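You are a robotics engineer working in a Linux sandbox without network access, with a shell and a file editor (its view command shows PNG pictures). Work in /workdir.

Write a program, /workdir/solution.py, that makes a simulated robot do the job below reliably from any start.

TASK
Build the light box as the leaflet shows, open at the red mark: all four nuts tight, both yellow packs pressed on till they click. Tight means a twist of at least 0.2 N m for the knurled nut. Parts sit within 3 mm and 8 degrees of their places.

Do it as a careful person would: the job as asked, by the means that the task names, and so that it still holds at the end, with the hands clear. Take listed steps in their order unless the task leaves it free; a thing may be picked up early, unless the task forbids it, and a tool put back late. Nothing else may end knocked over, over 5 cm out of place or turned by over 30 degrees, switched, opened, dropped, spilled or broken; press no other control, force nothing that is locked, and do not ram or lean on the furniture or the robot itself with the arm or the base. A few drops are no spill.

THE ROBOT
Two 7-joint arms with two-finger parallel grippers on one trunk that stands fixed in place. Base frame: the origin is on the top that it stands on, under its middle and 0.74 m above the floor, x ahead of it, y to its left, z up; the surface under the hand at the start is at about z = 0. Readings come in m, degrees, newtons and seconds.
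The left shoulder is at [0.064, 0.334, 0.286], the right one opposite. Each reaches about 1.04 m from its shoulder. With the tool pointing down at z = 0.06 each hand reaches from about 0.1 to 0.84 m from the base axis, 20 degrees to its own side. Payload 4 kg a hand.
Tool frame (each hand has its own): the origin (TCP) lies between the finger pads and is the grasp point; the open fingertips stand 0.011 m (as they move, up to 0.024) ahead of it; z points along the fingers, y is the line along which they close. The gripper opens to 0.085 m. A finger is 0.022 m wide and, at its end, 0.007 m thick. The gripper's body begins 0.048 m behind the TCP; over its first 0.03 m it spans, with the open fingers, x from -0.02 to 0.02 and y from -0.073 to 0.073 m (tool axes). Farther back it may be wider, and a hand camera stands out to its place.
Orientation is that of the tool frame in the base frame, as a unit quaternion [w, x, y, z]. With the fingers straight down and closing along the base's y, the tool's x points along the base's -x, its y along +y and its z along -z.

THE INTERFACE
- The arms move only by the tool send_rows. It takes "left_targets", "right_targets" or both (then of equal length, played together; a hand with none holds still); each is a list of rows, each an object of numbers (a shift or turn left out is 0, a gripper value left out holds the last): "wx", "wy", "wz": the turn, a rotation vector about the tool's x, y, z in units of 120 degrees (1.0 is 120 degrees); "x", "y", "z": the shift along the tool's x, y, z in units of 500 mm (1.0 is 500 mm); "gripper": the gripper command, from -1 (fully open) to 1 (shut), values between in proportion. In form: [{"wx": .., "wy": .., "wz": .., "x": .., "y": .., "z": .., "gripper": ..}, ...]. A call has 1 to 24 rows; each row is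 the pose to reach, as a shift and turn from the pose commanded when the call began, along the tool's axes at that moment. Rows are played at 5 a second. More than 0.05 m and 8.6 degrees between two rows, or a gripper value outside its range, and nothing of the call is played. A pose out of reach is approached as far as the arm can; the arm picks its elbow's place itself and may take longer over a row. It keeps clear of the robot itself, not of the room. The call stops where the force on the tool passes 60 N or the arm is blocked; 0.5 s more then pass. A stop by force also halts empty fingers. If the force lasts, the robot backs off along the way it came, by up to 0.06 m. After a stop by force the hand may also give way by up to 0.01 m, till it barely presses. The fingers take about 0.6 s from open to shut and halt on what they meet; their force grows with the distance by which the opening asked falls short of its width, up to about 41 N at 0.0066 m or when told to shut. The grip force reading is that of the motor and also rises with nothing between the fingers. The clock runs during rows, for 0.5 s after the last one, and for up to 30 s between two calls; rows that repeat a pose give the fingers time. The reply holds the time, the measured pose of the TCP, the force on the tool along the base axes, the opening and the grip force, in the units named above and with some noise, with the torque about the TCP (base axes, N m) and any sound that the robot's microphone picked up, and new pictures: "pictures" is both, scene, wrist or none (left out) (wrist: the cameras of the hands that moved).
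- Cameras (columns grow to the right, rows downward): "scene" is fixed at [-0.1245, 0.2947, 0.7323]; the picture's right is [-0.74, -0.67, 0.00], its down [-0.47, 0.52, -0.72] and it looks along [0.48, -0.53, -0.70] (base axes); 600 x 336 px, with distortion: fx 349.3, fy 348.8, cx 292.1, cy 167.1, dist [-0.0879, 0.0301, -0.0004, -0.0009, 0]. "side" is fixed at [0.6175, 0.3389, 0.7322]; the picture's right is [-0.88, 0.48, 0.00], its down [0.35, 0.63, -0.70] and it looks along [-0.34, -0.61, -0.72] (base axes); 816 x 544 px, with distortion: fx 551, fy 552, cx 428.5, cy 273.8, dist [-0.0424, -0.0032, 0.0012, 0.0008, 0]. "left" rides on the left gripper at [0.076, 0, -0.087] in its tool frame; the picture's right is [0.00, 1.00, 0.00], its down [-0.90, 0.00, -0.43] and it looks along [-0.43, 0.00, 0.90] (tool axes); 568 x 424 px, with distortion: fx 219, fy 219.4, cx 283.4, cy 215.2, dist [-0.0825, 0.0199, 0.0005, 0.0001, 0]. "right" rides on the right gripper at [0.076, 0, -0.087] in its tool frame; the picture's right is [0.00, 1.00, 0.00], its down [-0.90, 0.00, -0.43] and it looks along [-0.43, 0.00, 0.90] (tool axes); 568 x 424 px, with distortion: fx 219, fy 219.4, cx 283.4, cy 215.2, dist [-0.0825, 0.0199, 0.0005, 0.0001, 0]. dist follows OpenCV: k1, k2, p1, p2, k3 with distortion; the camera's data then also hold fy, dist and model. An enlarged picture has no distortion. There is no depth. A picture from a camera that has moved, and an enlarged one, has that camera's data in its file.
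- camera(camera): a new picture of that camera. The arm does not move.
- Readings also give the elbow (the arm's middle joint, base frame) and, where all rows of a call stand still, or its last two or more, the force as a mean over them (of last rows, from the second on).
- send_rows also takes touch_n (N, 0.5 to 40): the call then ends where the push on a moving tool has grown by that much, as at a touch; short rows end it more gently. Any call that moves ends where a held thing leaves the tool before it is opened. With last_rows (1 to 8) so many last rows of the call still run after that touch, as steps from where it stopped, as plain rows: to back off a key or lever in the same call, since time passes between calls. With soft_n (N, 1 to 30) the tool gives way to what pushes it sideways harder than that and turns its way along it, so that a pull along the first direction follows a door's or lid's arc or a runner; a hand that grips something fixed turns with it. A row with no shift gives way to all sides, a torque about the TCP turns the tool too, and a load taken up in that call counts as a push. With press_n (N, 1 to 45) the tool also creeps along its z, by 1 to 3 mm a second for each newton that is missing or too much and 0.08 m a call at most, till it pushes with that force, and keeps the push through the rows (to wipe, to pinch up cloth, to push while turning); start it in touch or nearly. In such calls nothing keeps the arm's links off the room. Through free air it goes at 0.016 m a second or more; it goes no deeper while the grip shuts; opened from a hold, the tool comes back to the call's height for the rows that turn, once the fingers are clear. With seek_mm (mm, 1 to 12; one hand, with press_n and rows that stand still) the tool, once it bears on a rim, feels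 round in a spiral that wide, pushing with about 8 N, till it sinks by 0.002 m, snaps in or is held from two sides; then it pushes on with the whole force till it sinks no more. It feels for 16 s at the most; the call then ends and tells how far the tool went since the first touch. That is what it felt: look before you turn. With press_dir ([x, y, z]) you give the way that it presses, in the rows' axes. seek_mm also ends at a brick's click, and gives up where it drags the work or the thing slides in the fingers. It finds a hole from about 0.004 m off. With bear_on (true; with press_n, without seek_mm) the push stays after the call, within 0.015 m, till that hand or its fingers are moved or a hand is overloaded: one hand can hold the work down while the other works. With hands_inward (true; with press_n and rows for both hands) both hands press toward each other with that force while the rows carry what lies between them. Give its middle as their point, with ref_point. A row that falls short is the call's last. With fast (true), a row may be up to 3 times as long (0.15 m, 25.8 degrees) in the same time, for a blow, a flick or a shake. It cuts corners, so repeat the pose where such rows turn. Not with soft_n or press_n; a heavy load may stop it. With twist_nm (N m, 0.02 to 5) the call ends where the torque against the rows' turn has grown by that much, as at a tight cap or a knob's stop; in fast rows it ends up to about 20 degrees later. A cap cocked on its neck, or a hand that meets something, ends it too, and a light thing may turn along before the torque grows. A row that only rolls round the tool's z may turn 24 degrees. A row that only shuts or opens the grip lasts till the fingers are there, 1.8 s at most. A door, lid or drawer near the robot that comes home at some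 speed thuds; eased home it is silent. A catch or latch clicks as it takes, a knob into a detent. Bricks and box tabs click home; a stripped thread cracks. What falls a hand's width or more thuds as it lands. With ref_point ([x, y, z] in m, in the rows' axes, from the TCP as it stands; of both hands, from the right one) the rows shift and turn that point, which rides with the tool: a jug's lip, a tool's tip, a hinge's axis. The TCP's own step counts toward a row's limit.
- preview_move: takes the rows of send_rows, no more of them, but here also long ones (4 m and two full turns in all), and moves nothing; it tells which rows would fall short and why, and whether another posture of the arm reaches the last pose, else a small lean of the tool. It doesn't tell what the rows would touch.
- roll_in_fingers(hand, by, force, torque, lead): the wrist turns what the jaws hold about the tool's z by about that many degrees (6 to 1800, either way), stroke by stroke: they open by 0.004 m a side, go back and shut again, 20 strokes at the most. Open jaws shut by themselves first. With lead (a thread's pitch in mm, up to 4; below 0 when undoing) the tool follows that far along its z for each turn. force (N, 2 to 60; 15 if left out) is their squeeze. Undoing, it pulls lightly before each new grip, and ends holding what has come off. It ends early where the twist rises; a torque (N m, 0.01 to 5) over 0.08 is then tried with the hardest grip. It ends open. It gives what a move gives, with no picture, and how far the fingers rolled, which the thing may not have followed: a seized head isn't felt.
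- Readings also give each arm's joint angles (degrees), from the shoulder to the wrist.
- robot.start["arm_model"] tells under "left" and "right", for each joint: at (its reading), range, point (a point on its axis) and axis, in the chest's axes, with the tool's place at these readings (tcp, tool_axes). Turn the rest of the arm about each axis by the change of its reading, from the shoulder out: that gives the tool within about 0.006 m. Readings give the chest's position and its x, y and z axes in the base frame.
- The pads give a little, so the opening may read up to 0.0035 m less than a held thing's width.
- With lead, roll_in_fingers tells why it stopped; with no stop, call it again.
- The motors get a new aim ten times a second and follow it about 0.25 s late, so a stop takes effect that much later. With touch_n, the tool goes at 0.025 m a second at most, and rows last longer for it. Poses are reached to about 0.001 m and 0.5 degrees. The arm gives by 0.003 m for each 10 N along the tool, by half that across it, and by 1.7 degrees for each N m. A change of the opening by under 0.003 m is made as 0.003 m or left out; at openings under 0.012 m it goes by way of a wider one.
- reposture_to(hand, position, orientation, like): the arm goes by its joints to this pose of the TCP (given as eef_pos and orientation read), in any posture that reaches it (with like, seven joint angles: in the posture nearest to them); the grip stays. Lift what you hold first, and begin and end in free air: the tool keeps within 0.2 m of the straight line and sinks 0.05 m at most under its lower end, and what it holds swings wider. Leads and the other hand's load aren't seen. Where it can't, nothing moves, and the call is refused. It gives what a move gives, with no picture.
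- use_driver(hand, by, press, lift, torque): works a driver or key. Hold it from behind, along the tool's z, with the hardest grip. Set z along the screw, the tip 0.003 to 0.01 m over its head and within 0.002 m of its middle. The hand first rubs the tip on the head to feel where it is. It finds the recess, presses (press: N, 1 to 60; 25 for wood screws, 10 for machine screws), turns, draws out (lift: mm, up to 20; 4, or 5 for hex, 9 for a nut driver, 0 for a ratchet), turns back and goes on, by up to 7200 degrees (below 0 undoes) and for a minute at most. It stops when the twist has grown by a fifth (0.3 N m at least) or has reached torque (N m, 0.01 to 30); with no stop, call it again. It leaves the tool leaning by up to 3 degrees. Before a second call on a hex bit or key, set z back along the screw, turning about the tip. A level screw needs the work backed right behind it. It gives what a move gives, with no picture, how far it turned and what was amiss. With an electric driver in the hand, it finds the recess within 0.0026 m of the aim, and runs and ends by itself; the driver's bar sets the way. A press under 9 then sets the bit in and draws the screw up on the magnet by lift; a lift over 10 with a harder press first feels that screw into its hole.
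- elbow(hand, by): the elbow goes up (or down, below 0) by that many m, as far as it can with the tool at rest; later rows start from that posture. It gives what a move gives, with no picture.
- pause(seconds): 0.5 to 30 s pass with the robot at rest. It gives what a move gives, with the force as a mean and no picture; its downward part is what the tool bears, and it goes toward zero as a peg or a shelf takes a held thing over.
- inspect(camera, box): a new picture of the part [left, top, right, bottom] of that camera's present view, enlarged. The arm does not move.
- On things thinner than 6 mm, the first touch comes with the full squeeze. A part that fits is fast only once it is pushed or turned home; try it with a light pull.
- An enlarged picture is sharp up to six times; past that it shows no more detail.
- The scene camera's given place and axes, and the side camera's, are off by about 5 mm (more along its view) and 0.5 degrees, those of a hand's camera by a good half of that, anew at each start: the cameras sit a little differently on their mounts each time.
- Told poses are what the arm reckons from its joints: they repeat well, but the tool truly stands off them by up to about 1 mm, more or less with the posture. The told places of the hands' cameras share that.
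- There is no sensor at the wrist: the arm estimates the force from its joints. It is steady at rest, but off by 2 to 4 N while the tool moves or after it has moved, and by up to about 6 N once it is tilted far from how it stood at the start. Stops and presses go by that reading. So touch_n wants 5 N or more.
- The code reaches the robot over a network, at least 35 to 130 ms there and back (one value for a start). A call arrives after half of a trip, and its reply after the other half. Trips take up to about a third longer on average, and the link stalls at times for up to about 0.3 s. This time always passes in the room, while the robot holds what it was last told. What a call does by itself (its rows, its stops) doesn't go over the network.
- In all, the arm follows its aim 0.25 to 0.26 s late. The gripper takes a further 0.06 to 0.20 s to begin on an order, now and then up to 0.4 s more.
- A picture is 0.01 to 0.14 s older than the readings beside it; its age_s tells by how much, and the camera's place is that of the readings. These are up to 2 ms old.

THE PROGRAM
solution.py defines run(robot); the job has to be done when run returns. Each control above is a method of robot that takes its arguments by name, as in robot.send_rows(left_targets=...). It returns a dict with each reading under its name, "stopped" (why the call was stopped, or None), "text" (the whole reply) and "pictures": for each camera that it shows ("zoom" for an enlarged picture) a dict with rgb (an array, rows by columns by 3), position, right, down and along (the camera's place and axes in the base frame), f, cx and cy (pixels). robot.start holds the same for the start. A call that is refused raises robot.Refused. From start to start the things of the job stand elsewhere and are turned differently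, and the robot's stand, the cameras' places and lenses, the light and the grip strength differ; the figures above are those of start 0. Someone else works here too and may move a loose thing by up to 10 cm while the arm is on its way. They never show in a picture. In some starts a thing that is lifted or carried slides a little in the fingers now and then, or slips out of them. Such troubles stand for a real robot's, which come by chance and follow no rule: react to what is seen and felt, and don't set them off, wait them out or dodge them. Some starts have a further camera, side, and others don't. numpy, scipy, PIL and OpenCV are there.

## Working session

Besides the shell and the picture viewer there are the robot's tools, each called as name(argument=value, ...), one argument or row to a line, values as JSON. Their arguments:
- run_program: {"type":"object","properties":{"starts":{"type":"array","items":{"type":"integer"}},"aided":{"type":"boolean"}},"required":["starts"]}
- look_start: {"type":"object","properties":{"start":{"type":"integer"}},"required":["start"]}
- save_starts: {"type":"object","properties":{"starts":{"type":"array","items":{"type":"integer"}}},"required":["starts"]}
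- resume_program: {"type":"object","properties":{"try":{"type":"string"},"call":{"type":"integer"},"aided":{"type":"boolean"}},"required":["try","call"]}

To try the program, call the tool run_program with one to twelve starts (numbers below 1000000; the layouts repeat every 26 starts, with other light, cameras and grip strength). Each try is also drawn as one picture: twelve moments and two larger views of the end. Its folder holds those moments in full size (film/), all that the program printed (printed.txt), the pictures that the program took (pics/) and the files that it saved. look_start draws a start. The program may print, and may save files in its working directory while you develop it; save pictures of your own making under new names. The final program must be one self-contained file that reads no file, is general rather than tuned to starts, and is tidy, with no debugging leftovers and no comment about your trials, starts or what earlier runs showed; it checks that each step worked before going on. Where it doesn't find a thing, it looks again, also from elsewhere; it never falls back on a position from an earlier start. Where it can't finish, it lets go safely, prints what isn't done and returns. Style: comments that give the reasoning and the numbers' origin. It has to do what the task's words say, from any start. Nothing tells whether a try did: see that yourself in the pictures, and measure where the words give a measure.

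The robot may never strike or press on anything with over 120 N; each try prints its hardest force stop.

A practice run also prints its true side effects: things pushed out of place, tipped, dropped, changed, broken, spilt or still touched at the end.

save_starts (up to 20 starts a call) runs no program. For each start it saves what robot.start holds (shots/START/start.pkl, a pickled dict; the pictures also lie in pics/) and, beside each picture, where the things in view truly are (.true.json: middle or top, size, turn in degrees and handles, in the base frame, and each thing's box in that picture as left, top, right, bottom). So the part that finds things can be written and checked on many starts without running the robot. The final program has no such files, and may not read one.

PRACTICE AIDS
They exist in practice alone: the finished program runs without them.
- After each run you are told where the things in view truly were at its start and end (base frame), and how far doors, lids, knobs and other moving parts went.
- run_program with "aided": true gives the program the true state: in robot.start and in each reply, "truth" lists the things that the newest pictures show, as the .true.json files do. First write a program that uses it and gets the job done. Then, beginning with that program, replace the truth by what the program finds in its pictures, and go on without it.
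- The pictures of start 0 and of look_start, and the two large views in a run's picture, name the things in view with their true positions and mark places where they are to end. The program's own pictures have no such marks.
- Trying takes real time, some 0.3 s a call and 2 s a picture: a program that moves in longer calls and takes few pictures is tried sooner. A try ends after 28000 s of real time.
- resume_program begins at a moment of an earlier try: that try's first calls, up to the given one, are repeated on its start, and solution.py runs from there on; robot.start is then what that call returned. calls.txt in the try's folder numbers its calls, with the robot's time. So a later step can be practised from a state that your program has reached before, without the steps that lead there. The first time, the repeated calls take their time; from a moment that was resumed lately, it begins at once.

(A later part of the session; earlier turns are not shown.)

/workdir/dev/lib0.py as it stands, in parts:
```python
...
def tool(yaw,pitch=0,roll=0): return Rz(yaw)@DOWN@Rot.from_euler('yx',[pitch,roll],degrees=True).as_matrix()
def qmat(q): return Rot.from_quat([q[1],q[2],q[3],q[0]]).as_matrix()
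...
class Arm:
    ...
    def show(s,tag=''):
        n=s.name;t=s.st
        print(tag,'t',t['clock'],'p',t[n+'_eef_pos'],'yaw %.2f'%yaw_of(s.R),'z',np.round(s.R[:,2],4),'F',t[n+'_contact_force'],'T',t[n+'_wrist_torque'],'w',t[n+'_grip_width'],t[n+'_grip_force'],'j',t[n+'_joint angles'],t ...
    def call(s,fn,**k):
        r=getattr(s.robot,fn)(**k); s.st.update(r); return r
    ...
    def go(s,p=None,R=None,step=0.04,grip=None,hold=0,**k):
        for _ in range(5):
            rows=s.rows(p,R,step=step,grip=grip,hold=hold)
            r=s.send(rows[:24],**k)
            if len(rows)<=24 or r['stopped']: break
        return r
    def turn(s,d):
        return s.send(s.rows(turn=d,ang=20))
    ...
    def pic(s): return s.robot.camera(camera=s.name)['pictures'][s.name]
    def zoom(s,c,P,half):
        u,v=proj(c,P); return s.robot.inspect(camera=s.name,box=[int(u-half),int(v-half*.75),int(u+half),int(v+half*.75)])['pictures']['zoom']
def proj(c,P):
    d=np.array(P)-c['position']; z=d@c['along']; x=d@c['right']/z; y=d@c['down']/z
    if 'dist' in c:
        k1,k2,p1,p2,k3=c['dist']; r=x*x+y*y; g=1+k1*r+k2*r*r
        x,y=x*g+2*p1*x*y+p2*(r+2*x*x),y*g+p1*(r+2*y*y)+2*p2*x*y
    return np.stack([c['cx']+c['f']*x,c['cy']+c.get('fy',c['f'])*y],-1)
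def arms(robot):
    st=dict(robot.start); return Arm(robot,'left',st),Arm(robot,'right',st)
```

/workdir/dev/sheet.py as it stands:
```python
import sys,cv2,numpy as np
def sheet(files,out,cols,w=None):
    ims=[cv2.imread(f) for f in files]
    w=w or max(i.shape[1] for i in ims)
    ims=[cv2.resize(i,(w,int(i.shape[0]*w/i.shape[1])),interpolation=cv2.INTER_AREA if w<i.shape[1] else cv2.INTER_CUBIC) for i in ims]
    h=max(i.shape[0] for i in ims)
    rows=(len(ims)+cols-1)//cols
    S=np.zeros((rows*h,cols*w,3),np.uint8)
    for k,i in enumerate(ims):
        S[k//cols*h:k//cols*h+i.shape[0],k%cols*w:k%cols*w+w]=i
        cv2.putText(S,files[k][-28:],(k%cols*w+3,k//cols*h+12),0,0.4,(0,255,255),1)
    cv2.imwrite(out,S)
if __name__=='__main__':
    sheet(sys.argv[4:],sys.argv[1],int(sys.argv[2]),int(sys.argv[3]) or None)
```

```bash
cd /workdir; cat runs/005_start1/printed.txt | cut -c1-260 | head -40; ls runs/005_start1/pics/*.png; cat runs/005_start1/calls.txt | tr '\n' ';'
```

```text
clock: 5.2
left_eef_pos: [0.3512, 0.3493, 0.3508]
left_orientation: [0.0, 0.0, 1.0, 0.0]
left_contact_force: [-0.1, 0.3, -0.9]
left_wrist_torque: [-0.08, -0.01, 0.04]
left_grip_width: 0.0852
left_grip_force: 0.0
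left_joint angles: [-73.3, 33.6, -110.8, 99.6, 31.3, 93.2, 140.6]
left_elbow: [0.1121, 0.553, 0.639]
right_eef_pos: [0.3796, -0.4992, 0.3073]
right_orientation: [0.0, 0.001, 1.0, 0.0]
right_contact_force: [-0.2, 0.1, 0.0]
right_wrist_torque: [-0.07, 0.03, 0.02]
right_grip_width: 0.0852
right_grip_force: 0.0
right_joint angles: [0.5, 8.3, 33.3, 98.6, -4.7, 74.5, -146.3]
right_elbow: [0.1251, -0.3361, 0.7021]
left joints allow a turn about the tool's z of: [60.0, -360.0]
chest position: [-0.0, 0.0002, 0.2858]
chest axes: [[1.0, 0.0, 0.0], [0.0, 1.0, 0.0], [0.0, 0.0, 1.0]]
 t 5.2 p [0.3512, 0.3493, 0.3508] yaw -0.00 z [ 0.  0. -1.] F [-0.1, 0.3, -0.9] T [-0.08, -0.01, 0.04] w 0.0852 0.0 j [-73.3, 33.6, -110.8, 99.6, 31.3, 93.2, 140.6] None
 t 7.2 p [0.3796, -0.4988, 0.3075] yaw 89.92 z [-0.0028  0.     -1.    ] F [0.5, 1.5, 1.0] T [-0.25, 0.14, 0.02] w 0.0852 0.0 j [-52.9, 10.1, -29.6, 96.8, 5.3, 74.6, -67.9] None
a t 11.4 p [0.44, -0.3786, 0.1624] yaw 90.16 z [ 0. -0. -1.] F [0.2, -0.1, -1.3] T [-0.23, 0.12, 0.01] w 0.0852 0.0 j [-29.6, 23.6, -29.7, 110.1, 15.0, 50.1, -97.6] None
b t 12.9 p [0.4397, -0.3785, 0.1627] yaw 90.16 z [ 0.     -0.0028 -1.    ] F [0.5, 0.7, -0.5] T [-0.18, 0.26, 0.0] w 0.0852 0.1 j [-29.6, 23.5, -29.7, 110.2, 15.0, 50.0, -97.6] None
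{'position': array([ 0.4392, -0.4539,  0.2481]), 'right': array([-1.    , -0.002 , -0.0012]), 'down': array([-0.0023,  0.9036,  0.4283]), 'along': array([ 1.000e-04,  4.283e-01, -9.036e-01]), 'f': 568.9, 'cx': 288.0, 'cy': 499.6, 'age_s': 0.018, 'rgb': (421, 5
{'position': array([ 0.4392, -0.4539,  0.2481]), 'right': array([-1.    , -0.0021, -0.0012]), 'down': array([-0.0023,  0.9036,  0.4284]), 'along': array([ 2.000e-04,  4.284e-01, -9.036e-01]), 'f': 1220.2, 'cx': 292.1, 'cy': 809.5, 'age_s': 0.021, 'rgb': (421, 
real 8.200545072555542
a t 17.0 p [0.4142, -0.1603, 0.2125] yaw 90.08 z [ 0.     -0.0057 -1.    ] F [-0.3, 0.4, -1.2] T [-0.15, 0.01, 0.06] w 0.0852 0.1 j [-2.7, 22.0, -38.2, 103.3, 15.7, 60.3, -131.3] None
b t 17.8 p [0.4139, -0.1604, 0.2142] yaw 90.16 z [ 0.0014  0.0042 -1.    ] F [0.5, 0.3, -0.9] T [-0.1, 0.06, -0.06] w 0.0852 0.0 j [-3.3, 21.7, -38.4, 103.4, 15.2, 60.0, -130.7] None
{'position': array([ 0.4132, -0.2365,  0.2986]), 'right': array([-1.    , -0.0011, -0.0014]), 'down': array([-0.0017,  0.9017,  0.4324]), 'along': array([ 8.000e-04,  4.324e-01, -9.017e-01]), 'f': 376.7, 'cx': 286.7, 'cy': 403.8, 'age_s': 0.019, 'rgb': (421, 5
real 11.698719024658203
a t 22.4 p [0.4558, 0.0901, 0.1727] yaw 90.00 z [-0.0042 -0.0014 -1.    ] F [1.5, 1.2, 0.1] T [-0.29, 0.21, -0.11] w 0.0852 0.0 j [30.7, 47.0, -33.4, 67.6, 24.9, 72.5, -152.9] None
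b t 23.1 p [0.4554, 0.0915, 0.1723] yaw 90.00 z [ 0.0057 -0.0028 -1.    ] F [0.7, 0.7, 0.0] T [-0.25, 0.1, -0.04] w 0.0852 0.1 j [31.0, 46.9, -33.2, 67.8, 25.1, 72.0, -153.3] None
{'position': array([0.4543, 0.0157, 0.2579]), 'right': array([-1.0e+00,  8.0e-04, -5.2e-03]), 'down': array([-0.0015,  0.9038,  0.4281]), 'along': array([ 0.0051,  0.4281, -0.9037]), 'f': 378.2, 'cx': 288.7, 'cy': 405.4, 'age_s': 0.031, 'rgb': (421, 568, 3)}
real 15.49044942855835
a t 28.2 p [0.2806, 0.1319, 0.0824] yaw 90.00 z [-0.0028  0.     -1.    ] F [2.5, -0.3, -0.4] T [-0.09, 0.47, 0.0] w 0.0852 0.1 j [58.2, 42.0, -9.9, 90.2, 8.6, 48.6, -161.3] None
b t 29.1 p [0.2801, 0.1316, 0.0831] yaw 90.00 z [-0.0028  0.     -1.    ] F [2.5, -0.4, -0.5] T [-0.02, 0.41, -0.09] w 0.0852 0.1 j [58.2, 41.9, -10.0, 90.3, 8.6, 48.6, -161.4] None
Traceback (most recent call last):
runs/005_start1/pics/000_left.png
runs/005_start1/pics/000_right.png
runs/005_start1/pics/000_scene.png
runs/005_start1/pics/000_side.png
runs/005_start1/pics/009_right.png
runs/005_start1/pics/010_zoom.png
runs/005_start1/pics/011_zoom.png
runs/005_start1/pics/017_right.png
runs/005_start1/pics/018_zoom.png
runs/005_start1/pics/024_right.png
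runs/005_start1/pics/025_zoom.png
runs/005_start1/pics/031_right.png
1 5.2 s send_rows;2 7.2 s send_rows;3 8.2 s send_rows;4 10.3 s send_rows;5 11.4 s send_rows;6 12.9 s send_rows;7 13.0 s camera;8 13.1 s inspect;9 13.2 s inspect;10 14.3 s send_rows;11 16.2 s send_rows;12 17.0 s send_rows;13 17.8 s send_rows;14 17.8 s camera;15 17.9 s inspect;16 18.7 s send_rows;17 21.4 s send_rows;18 22.4 s send_rows;19 23.1 s send_rows;20 23.2 s camera;21 23.2 s inspect;22 25.0 s send_rows;23 26.7 s send_rows;24 28.2 s send_rows;25 29.1 s send_rows;26 29.1 s camera;
```

```bash
cd /workdir; python3 dev/sheet.py view/s1.png 3 0 runs/005_start1/pics/{009_right,010_zoom,011_zoom,017_right,018_zoom,024_right,025_zoom,031_right}.png
```

```text
(no output)
```

View /workdir/view/s1.png

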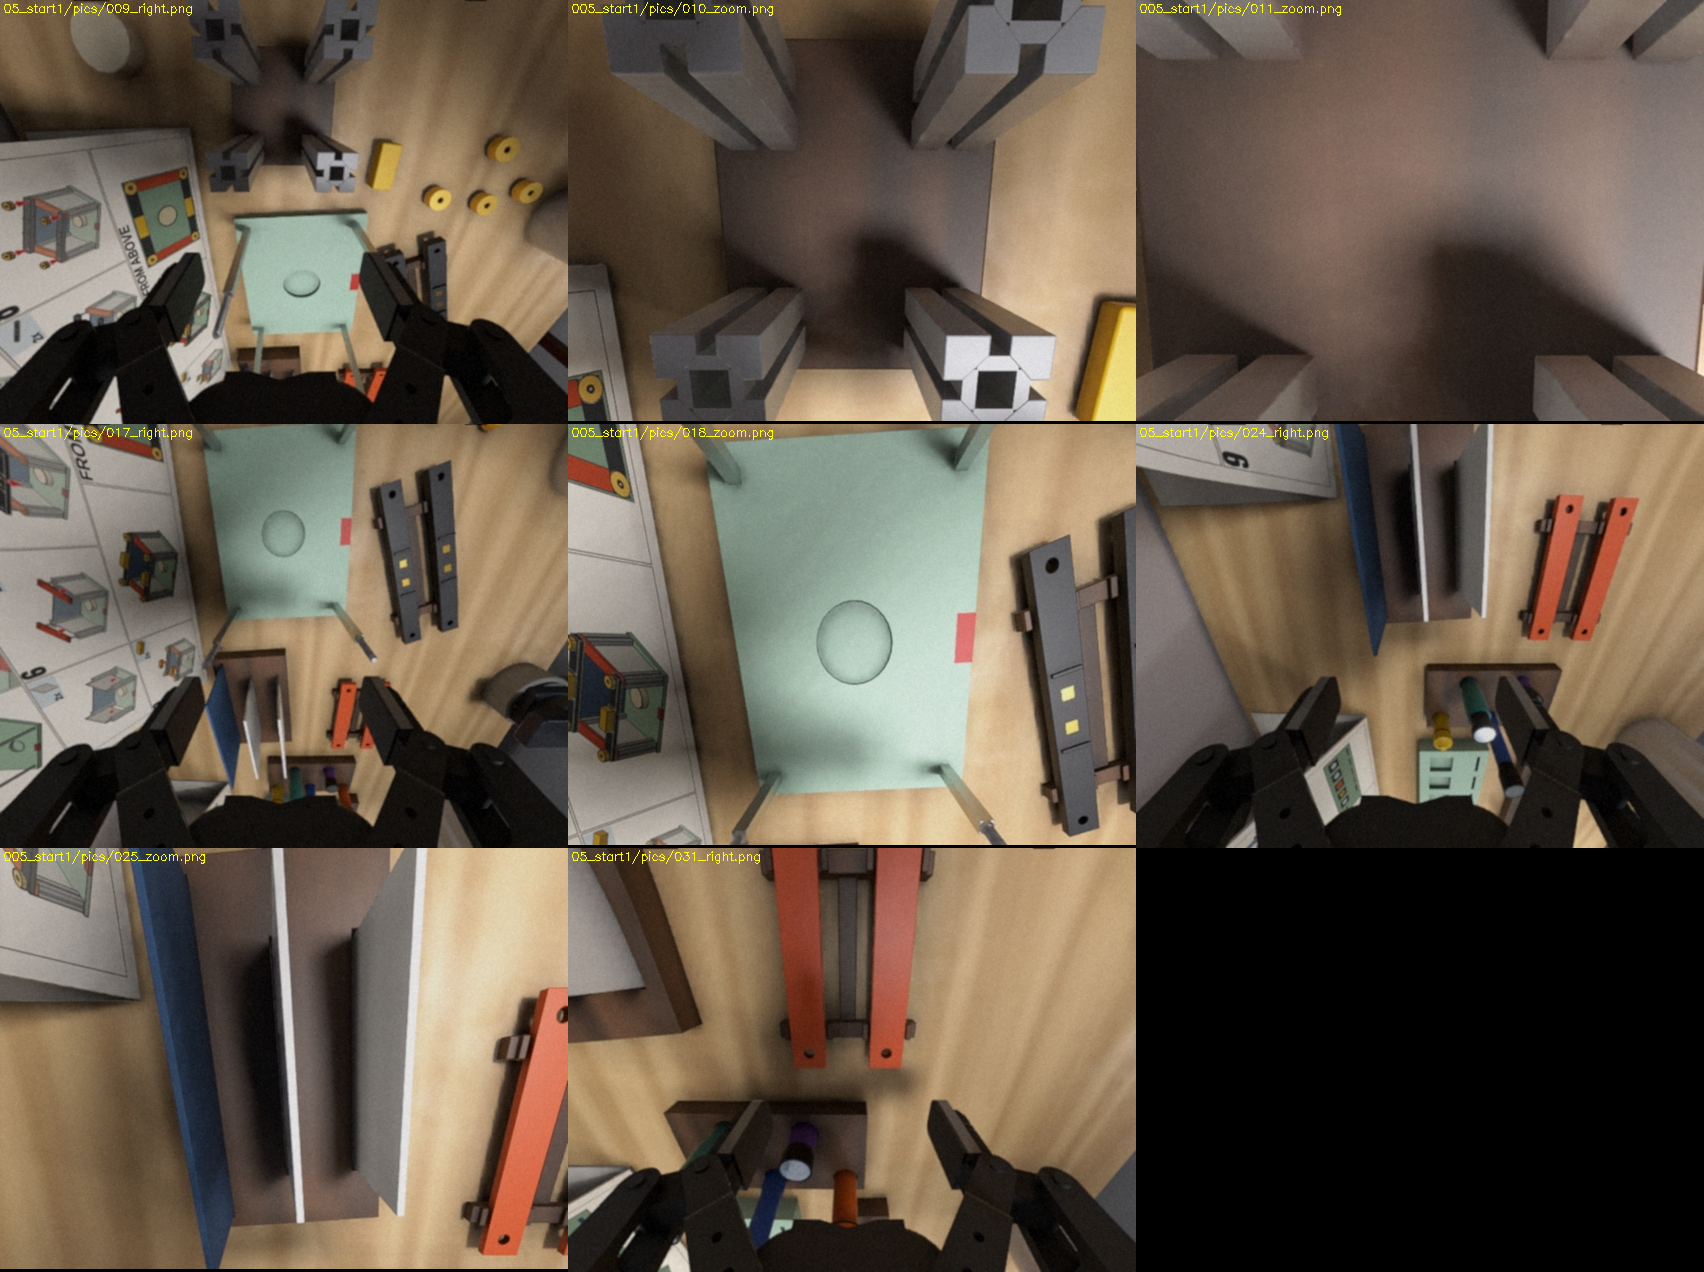

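```bash
cd /workdir; python3 - <<'E'
s=open('dev/lib0.py').read()
s=s.replace("u,v=proj(c,P); return","u,v=proj(c,P); u=np.clip(u,half,568-half); v=np.clip(v,half*.75,424-half*.75); return")
open('dev/lib0.py','w').write(s)
E
cat > dev/x1.py <<'E'
def run(robot):
    L,A=arms(robot)
    r=L.go([0.35,0.35,0.35])
    A.turn(90)
    def look(P,yaw,h,items,off=0.0):
        R=tool(yaw); cam=np.array(P)+[0,0,h]+R[:,0]*off
        p=cam-R@np.array([0.076,0,-0.087])
        A.go([A.p[0],A.p[1],0.22]); A.go([p[0],p[1],0.22],R); A.go(p,R);A.show('a')
        for i in range(3):
            A.call('pause',seconds=0.7);A.show(' pause')
        c=A.pic()
        for Q,hf in items:
            z=A.zoom(c,P if Q is None else Q,hf)
    look([0.408,-0.42,0.12],90,0.15,[(None,47)])
    look([0.354,-0.329,0.156],90,0.12,[(None,47),([0.354,-0.329,0.01],47)],0.06)
    look([0.414,-0.236,0.01],90,0.2,[(None,47)])
    look([0.253,0.055,0.02],90,0.15,[([0.253,0.12,0.02],47),([0.253,0.0,0.02],47)],0.03)
    look([0.212,-0.214,0.024],90,0.13,[(None,60),([0.18,-0.13,0.024],47)],0.02)
    look([0.255,-0.363,0.016],90,0.12,[(None,47)],0.02)
    look([0.345,-0.41,0.016],90,0.19,[(None,47)],0.04)
    look([0.456,0.015,0.11],90,0.15,[([0.452,0.07,0.11],47),([0.452,0.07,0.03],47)],0.0)
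E
cat dev/lib0.py dev/x1.py > solution.py
```

```text
(no output)
```

run_program(
  starts=[1],
  aided=true,
)

```text
start 1: the program ran to its end; ended at 79 s after 70 calls; force stops 0; side effects: none; picture: runs/006_start1/film.png
truly, at the start (base frame, m): light box base middle [0.414, -0.236, 0.078], turned -87.0 degrees; grooved post middle [0.472, -0.42, 0.065], turned -90.0 degrees; grooved post middle [0.472, -0.49, 0.065], turned -90.0 degrees; grooved post middle [0.408, -0.42, 0.065], turned -90.0 degrees; grooved post middle [0.408, -0.49, 0.065], turned -90.0 degrees; diffuser panel middle [0.416, 0.013, 0.059], turned -86.0 degrees; diffuser panel middle [0.456, 0.015, 0.059], turned -86.0 degrees; backdrop panel middle [0.496, 0.018, 0.059], turned -86.0 degrees; sample puck middle [0.598, -0.515, 0.012], turned -166.0 degrees; top rail middle [0.253, 0.055, 0.016], turned -90.0 degrees; light bar middle [0.212, -0.214, 0.02], turned -69.0 degrees; top rail middle [0.309, 0.054, 0.016], turned -90.0 degrees; light bar middle [0.263, -0.195, 0.02], turned -69.0 degrees; knurled nut middle [0.143, -0.374, 0.008], turned 174.0 degrees; knurled nut middle [0.196, -0.423, 0.008], turned -49.0 degrees; knurled nut middle [0.255, -0.363, 0.008], turned -104.0 degrees
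truly, at the end (base frame, m): light box base middle [0.414, -0.236, 0.078], turned -87.0 degrees; grooved post middle [0.472, -0.42, 0.065], turned -90.0 degrees; grooved post middle [0.472, -0.49, 0.065], turned -90.0 degrees; grooved post middle [0.408, -0.42, 0.065], turned -90.0 degrees; grooved post middle [0.408, -0.49, 0.065], turned -90.0 degrees; diffuser panel middle [0.416, 0.013, 0.059], turned -86.0 degrees; diffuser panel middle [0.456, 0.015, 0.059], turned -86.0 degrees; backdrop panel middle [0.496, 0.018, 0.059], turned -86.0 degrees; sample puck middle [0.598, -0.515, 0.012], turned -166.0 degrees; top rail middle [0.253, 0.055, 0.016], turned -90.0 degrees; light bar middle [0.212, -0.214, 0.02], turned -69.0 degrees; top rail middle [0.309, 0.054, 0.016], turned -90.0 degrees; light bar middle [0.263, -0.195, 0.02], turned -69.0 degrees; knurled nut middle [0.143, -0.374, 0.008], turned 174.0 degrees; knurled nut middle [0.196, -0.423, 0.008], turned -49.0 degrees; knurled nut middle [0.255, -0.363, 0.008], turned -104.0 degrees
-0.18, 0.05, 0.05] w 0.0852 0.1 j [47.9, 20.3, -0.8, 144.2, 1.9, 15.7, -140.2] None
 pause t 50.0 p [0.2121, -0.1584, 0.0681] yaw 90.16 z [ 0.0028 -0.0057 -1.    ] F [0.6, 0.8, -0.4] T [-0.18, 0.05, 0.03] w 0.0852 0.1 j [47.9, 20.3, -0.8, 144.2, 1.9, 15.7, -140.2] None
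a t 57.0 p [0.2553, -0.3068, 0.1137] yaw 89.84 z [-0.0028  0.     -1.    ] F [0.8, -0.3, 0.4] T [-0.05, 0.08, 0.02] w 0.0852 0.0 j [-13.4, 8.6, -21.9, 145.0, 6.9, 27.3, -104.5] None
 pause t 58.3 p [0.2553, -0.3067, 0.1137] yaw 90.00 z [-0.0028  0.     -1.    ] F [0.9, -0.2, 0.5] T [-0.06, 0.11, 0.02] w 0.0852 0.1 j [-13.3, 8.6, -21.9, 145.0, 6.8, 27.3, -104.5] None
 pause t 59.5 p [0.2553, -0.3067, 0.1137] yaw 90.00 z [-0.0028  0.     -1.    ] F [0.9, -0.4, 0.5] T [-0.04, 0.08, 0.01] w 0.0852 0.0 j [-13.3, 8.6, -21.9, 145.0, 6.9, 27.3, -104.5] None
 pause t 60.8 p [0.2553, -0.3067, 0.1137] yaw 90.00 z [-0.0028  0.     -1.    ] F [0.9, -0.3, 0.4] T [-0.07, 0.1, 0.0] w 0.0852 0.2 j [-13.3, 8.6, -21.9, 145.0, 6.8, 27.3, -104.5] None
a t 66.1 p [0.3466, -0.3746, 0.1195] yaw 90.40 z [ 0.0014  0.0014 -1.    ] F [0.2, 1.5, -1.6] T [-0.41, 0.17, -0.06] w 0.0852 0.1 j [-19.2, 16.5, -12.0, 130.1, 5.9, 33.8, -86.9] None
 pause t 67.3 p [0.3465, -0.3745, 0.1193] yaw 90.40 z [ 0.0014  0.0014 -1.    ] F [0.3, 1.4, -1.7] T [-0.38, 0.19, -0.05] w 0.0852 0.3 j [-19.1, 16.6, -12.0, 130.1, 5.9, 33.8, -86.9] None
 pause t 68.6 p [0.3465, -0.3745, 0.1194] yaw 90.40 z [ 0.0014  0.0014 -1.    ] F [0.3, 1.4, -1.6] T [-0.39, 0.17, -0.05] w 0.0852 0.0 j [-19.1, 16.6, -12.0, 130.1, 5.9, 33.8, -86.9] None
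 pause t 69.9 p [0.3465, -0.3745, 0.1194] yaw 90.40 z [ 0.0014  0.0014 -1.    ] F [0.3, 1.4, -1.6] T [-0.38, 0.17, -0.06] w 0.0852 0.0 j [-19.1, 16.6, -12.0, 130.1, 5.9, 33.8, -86.9] None
a t 75.2 p [0.4571, 0.0904, 0.173] yaw 89.84 z [-0.0014  0.0042 -1.    ] F [0.1, 2.1, -0.5] T [-0.56, 0.21, -0.05] w 0.0852 0.2 j [34.7, 45.0, -23.9, 68.0, 17.5, 70.4, -148.3] None
 pause t 76.5 p [0.4567, 0.0904, 0.1736] yaw 89.84 z [-0.0028  0.0057 -1.    ] F [0.2, 1.9, -0.7] T [-0.56, 0.22, -0.06] w 0.0852 0.0 j [34.7, 44.9, -23.9, 68.0, 17.5, 70.4, -148.3] None
 pause t 77.8 p [0.4567, 0.0904, 0.1735] yaw 89.84 z [-0.0028  0.0057 -1.    ] F [0.1, 1.8, -0.8] T [-0.54, 0.21, -0.06] w 0.0852 0.1 j [34.7, 44.9, -23.9, 68.0, 17.5, 70.4, -148.3] None
 pause t 79.0 p [0.4567, 0.0904, 0.1736] yaw 89.84 z [-0.0028  0.0057 -1.    ] F [0.2, 2.0, -0.9] T [-0.56, 0.21, -0.07] w 0.0852 0.0 j [34.7, 44.9, -23.9, 68.0, 17.5, 70.4, -148.3] None
```

```bash
cd /workdir; python3 dev/sheet.py view/s1.png 3 0 runs/006_start1/pics/*_zoom.png
```

```text
(no output)
```

View /workdir/view/s1.png

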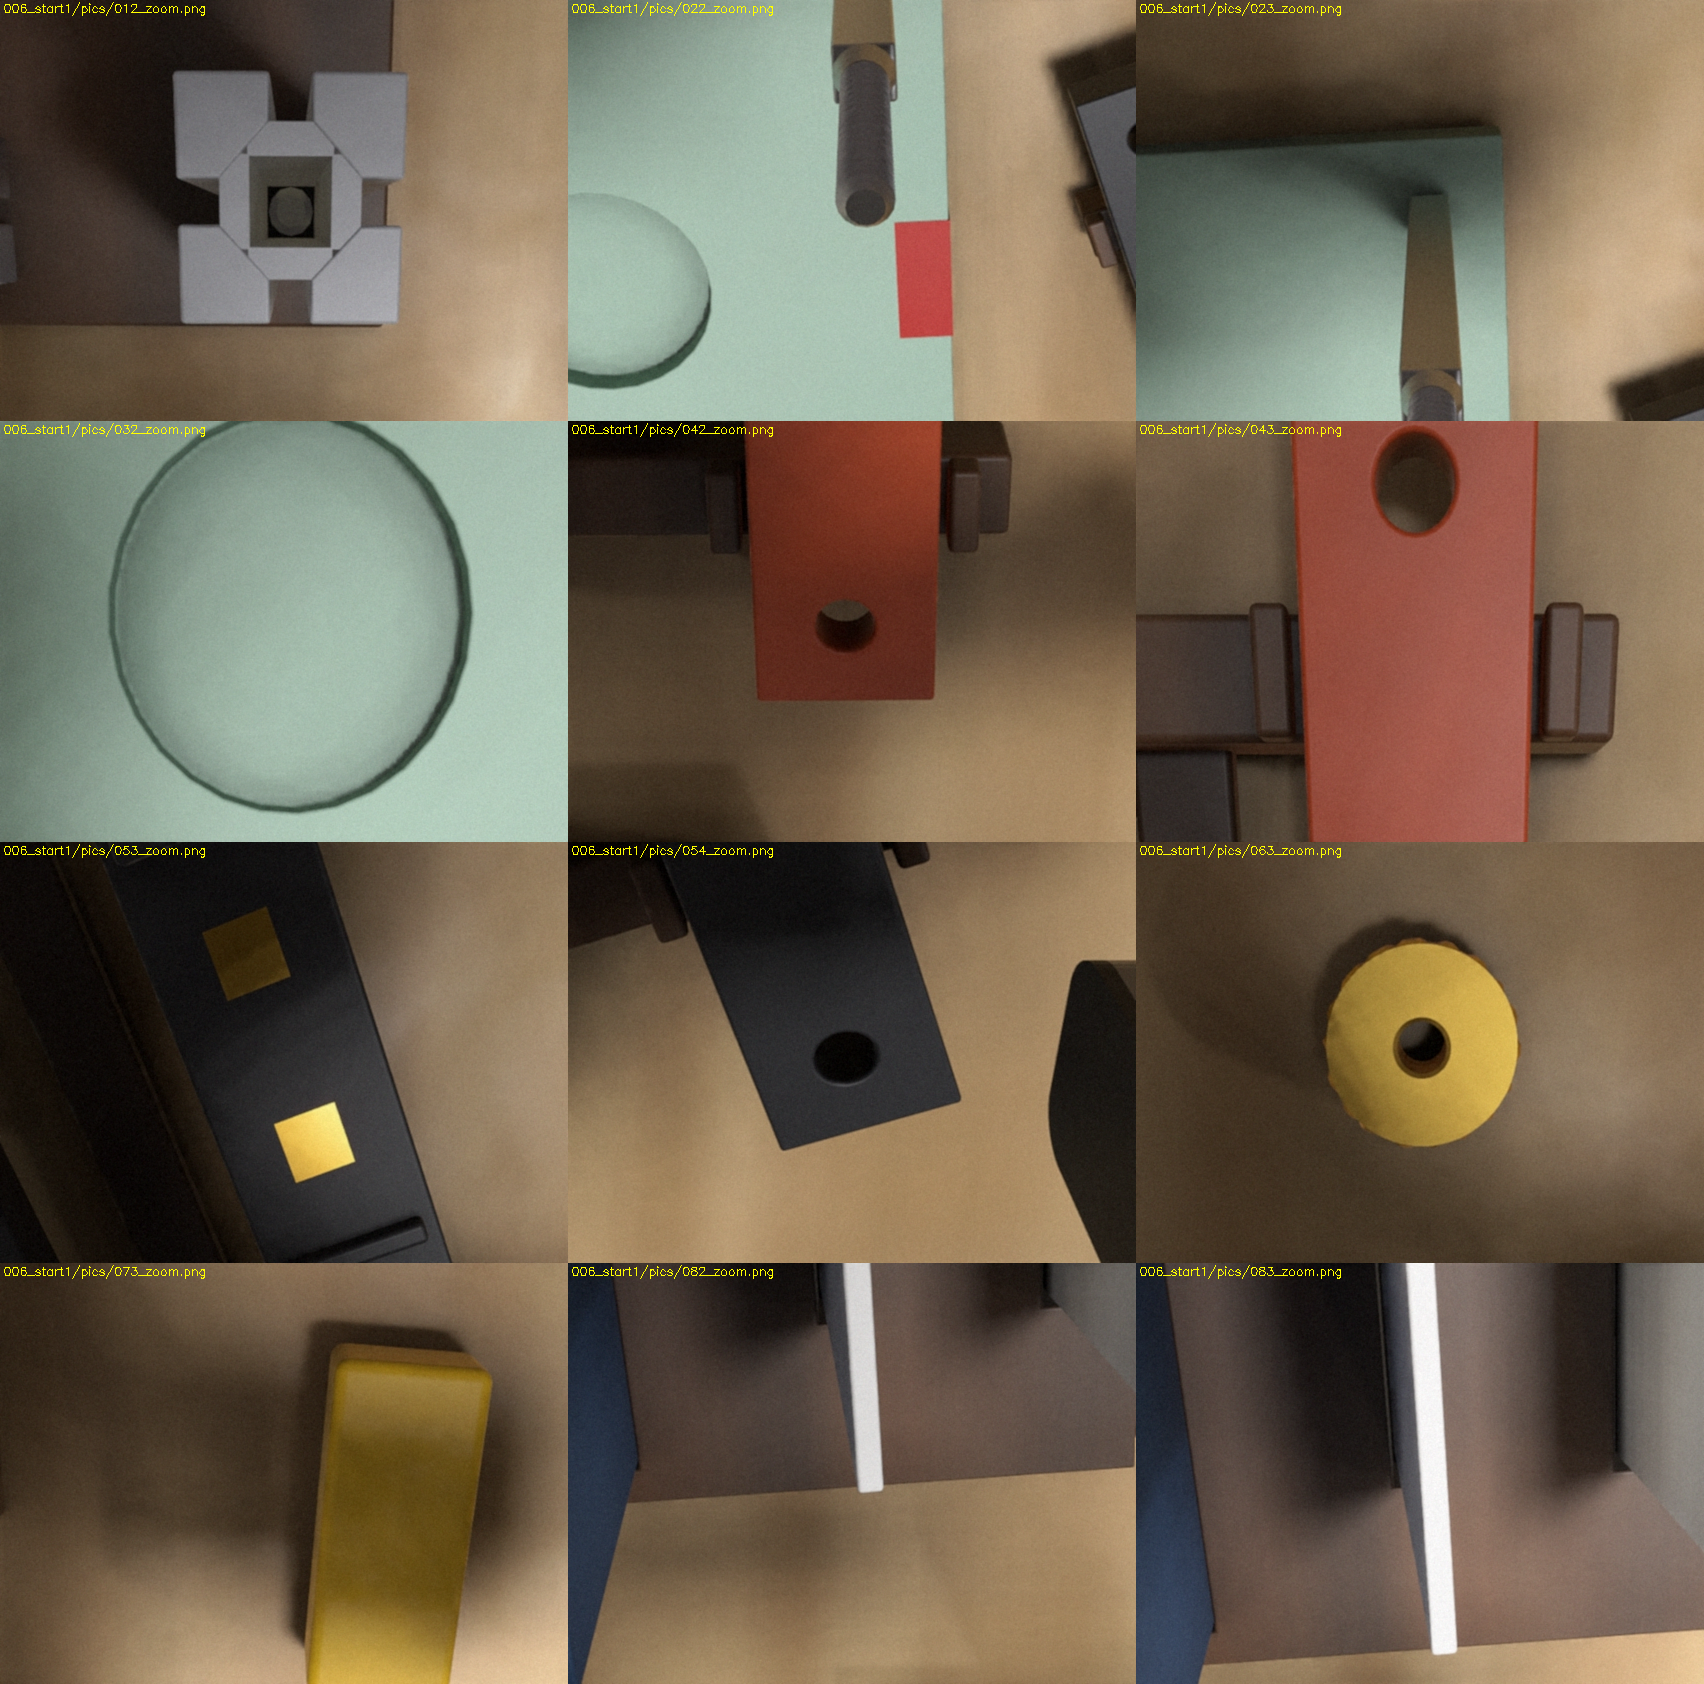

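```bash
cd /workdir; python3 dev/sheet.py view/s1.png 5 380 $(for s in $(seq 1 25); do echo shots/$s/pics/000_right.png; done); python3 - <<'E'
import pickle,numpy as np
exec(open('/workdir/dev/lib0.py').read())
np.set_printoptions(precision=4,suppress=True,linewidth=200)
for s in range(0,26,2):
    d=pickle.load(open(f'/workdir/shots/{s}/start.pkl','rb'))
    for h in('left','right'):
        c=d['pictures'][h];R=qmat(d[h+'_orientation'])
        print(s,h,R.T@(c['position']-d[h+'_eef_pos']),R.T@c['along'],c['f'],c['fy'],c['cx'],c['cy'],c['dist'][:2],c['rgb'].shape, d['arm_model'][h]['point'][0])
E
```

```text
0 left [ 0.0764 -0.0002 -0.0869] [-0.4322 -0.001   0.9019] 219.0 219.4 283.4 215.2 [-0.0825  0.0199] (424, 568, 3) [0.06, 0.33, -0.1283]
0 right [ 0.0756  0.0007 -0.0853] [-0.4318 -0.0008  0.902 ] 219.0 219.4 283.4 215.2 [-0.0825  0.0199] (424, 568, 3) [0.06, -0.33, -0.1283]
2 left [ 0.0767  0.     -0.087 ] [-0.4306  0.0003  0.9026] 219.0 219.4 283.4 215.2 [-0.0825  0.0199] (424, 568, 3) [0.06, 0.33, -0.1283]
2 right [ 0.0759  0.0009 -0.0854] [-0.4302 -0.0006  0.9028] 219.0 219.4 283.4 215.2 [-0.0825  0.0199] (424, 568, 3) [0.06, -0.33, -0.1283]
4 left [ 0.0765  0.0003 -0.0868] [-0.4324 -0.0012  0.9016] 219.0 219.4 283.4 215.2 [-0.0825  0.0199] (424, 568, 3) [0.06, 0.33, -0.1283]
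4 right [ 0.0757  0.0011 -0.0851] [-0.4319 -0.0009  0.9019] 219.0 219.4 283.4 215.2 [-0.0825  0.0199] (424, 568, 3) [0.06, -0.33, -0.1283]
6 left [ 0.0764  0.0002 -0.087 ] [-0.4294 -0.0014  0.9032] 219.0 219.4 283.4 215.2 [-0.0825  0.0199] (424, 568, 3) [0.06, 0.33, -0.1283]
6 right [ 0.0759  0.0009 -0.0853] [-0.4293 -0.0006  0.9031] 219.0 219.4 283.4 215.2 [-0.0825  0.0199] (424, 568, 3) [0.06, -0.33, -0.1283]
8 left [ 0.0766  0.0003 -0.087 ] [-0.4306 -0.0002  0.9026] 219.0 219.4 283.4 215.2 [-0.0825  0.0199] (424, 568, 3) [0.06, 0.33, -0.1283]
8 right [ 0.0759  0.0008 -0.0849] [-0.4315 -0.0002  0.9021] 219.0 219.4 283.4 215.2 [-0.0825  0.0199] (424, 568, 3) [0.06, -0.33, -0.1283]
10 left [ 0.0768  0.0002 -0.0869] [-0.432  -0.0013  0.9019] 219.0 219.4 283.4 215.2 [-0.0825  0.0199] (424, 568, 3) [0.06, 0.33, -0.1283]
10 right [ 0.0759  0.0009 -0.0854] [-0.4321 -0.0014  0.9018] 219.0 219.4 283.4 215.2 [-0.0825  0.0199] (424, 568, 3) [0.06, -0.33, -0.1283]
12 left [ 0.0764  0.0003 -0.0869] [-0.4315 -0.001   0.9021] 219.0 219.4 283.4 215.2 [-0.0825  0.0199] (424, 568, 3) [0.06, 0.33, -0.1283]
12 right [ 0.0758  0.0007 -0.085 ] [-0.4325 -0.0002  0.9016] 219.0 219.4 283.4 215.2 [-0.0825  0.0199] (424, 568, 3) [0.06, -0.33, -0.1283]
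14 left [ 0.0764  0.0002 -0.0869] [-0.4308 -0.0005  0.9025] 219.0 219.4 283.4 215.2 [-0.0825  0.0199] (424, 568, 3) [0.06, 0.33, -0.1283]
14 right [ 0.0759  0.0011 -0.0851] [-0.4313 -0.0016  0.9022] 219.0 219.4 283.4 215.2 [-0.0825  0.0199] (424, 568, 3) [0.06, -0.33, -0.1283]
16 left [ 0.0763  0.     -0.0868] [-0.4306  0.001   0.9025] 219.0 219.4 283.4 215.2 [-0.0825  0.0199] (424, 568, 3) [0.06, 0.33, -0.1283]
16 right [ 0.0761  0.001  -0.0852] [-0.4306 -0.      0.9026] 219.0 219.4 283.4 215.2 [-0.0825  0.0199] (424, 568, 3) [0.06, -0.33, -0.1283]
18 left [ 0.0765  0.0003 -0.0869] [-0.4295 -0.0008  0.9031] 219.0 219.4 283.4 215.2 [-0.0825  0.0199] (424, 568, 3) [0.06, 0.33, -0.1283]
18 right [ 0.0756  0.0007 -0.0853] [-0.4288 -0.0008  0.9034] 219.0 219.4 283.4 215.2 [-0.0825  0.0199] (424, 568, 3) [0.06, -0.33, -0.1283]
20 left [ 0.0766  0.0002 -0.0869] [-0.4313  0.0012  0.9022] 219.0 219.4 283.4 215.2 [-0.0825  0.0199] (424, 568, 3) [0.06, 0.33, -0.1283]
20 right [ 0.0758  0.0011 -0.0853] [-0.4304  0.0007  0.9027] 219.0 219.4 283.4 215.2 [-0.0825  0.0199] (424, 568, 3) [0.06, -0.33, -0.1283]
22 left [ 0.0766  0.0002 -0.0869] [-0.4311 -0.0001  0.9023] 219.0 219.4 283.4 215.2 [-0.0825  0.0199] (424, 568, 3) [0.06, 0.33, -0.1283]
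22 right [ 0.0756  0.0008 -0.0853] [-0.4311  0.0002  0.9023] 219.0 219.4 283.4 215.2 [-0.0825  0.0199] (424, 568, 3) [0.06, -0.33, -0.1283]
24 left [ 0.0767  0.0003 -0.087 ] [-0.4312 -0.0004  0.9022] 219.0 219.4 283.4 215.2 [-0.0825  0.0199] (424, 568, 3) [0.06, 0.33, -0.1283]
24 right [ 0.0753  0.0009 -0.0851] [-0.4303 -0.001   0.9027] 219.0 219.4 283.4 215.2 [-0.0825  0.0199] (424, 568, 3) [0.06, -0.33, -0.1283]
```

View /workdir/view/s1.png

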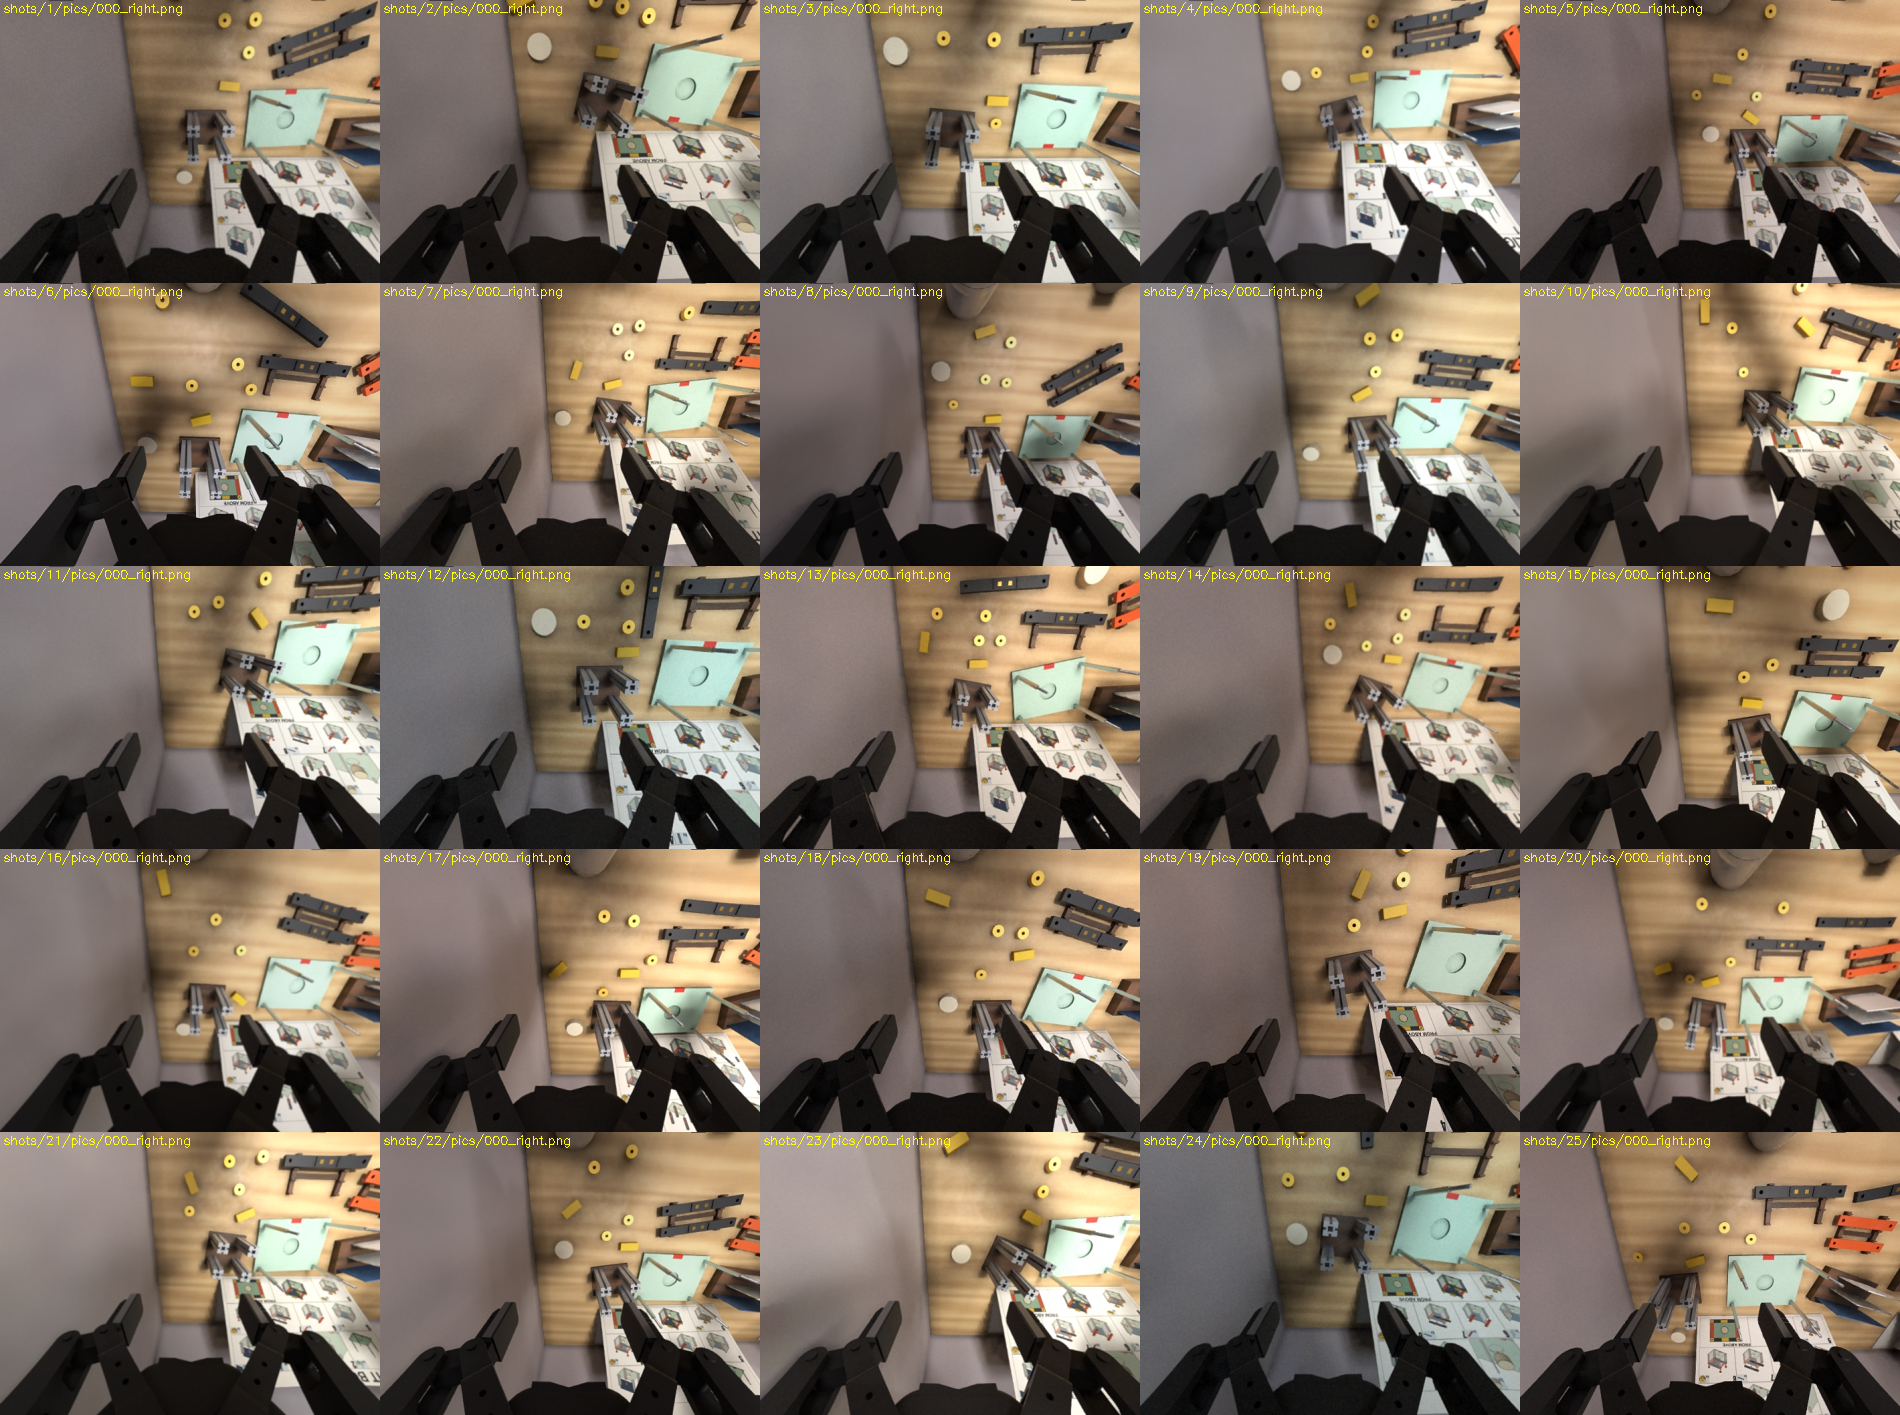

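```bash
cd /workdir; cat > dev/topdown.py <<'E'
import pickle,sys
exec(open('/workdir/dev/lib0.py').read())
def top(c,z=0,res=0.003):
    xs=np.arange(0.9,-0.2,-res); ys=np.arange(0.6,-0.9,-res)
    P=np.stack(list(np.meshgrid(xs,ys,indexing='ij'))+[np.full((len(xs),len(ys)),z)],-1)
    uv=proj(c,P).astype(np.float32)
    d=(P-c['position']); ok=(d@c['along'])/np.linalg.norm(d,axis=-1)>0.5
    uv[~ok]=-1
    im=cv2.remap(c['rgb'][...,::-1],uv[...,0],uv[...,1],cv2.INTER_LINEAR)
    for x in np.arange(-0.2,0.9,0.1): cv2.line(im,(0,int((0.9-x)/res)),(1000,int((0.9-x)/res)),(255,255,0) if abs(x)>1e-6 else (0,0,255),1)
    for y in np.arange(-0.9,0.6,0.1): cv2.line(im,(int((0.6-y)/res),0),(int((0.6-y)/res),1000),(255,255,0) if abs(y)>1e-6 else (0,0,255),1)
    return im
rows=[]
for s in sys.argv[1:]:
    d=pickle.load(open(f'/workdir/shots/{s}/start.pkl','rb'))
    rows.append(np.hstack([top(d['pictures'][k]) for k in('side','scene','right','left')]))
cv2.imwrite('/workdir/view/s1.png',np.vstack(rows))
E
python3 dev/topdown.py 1 9 24 10
```

```text
(no output)
```

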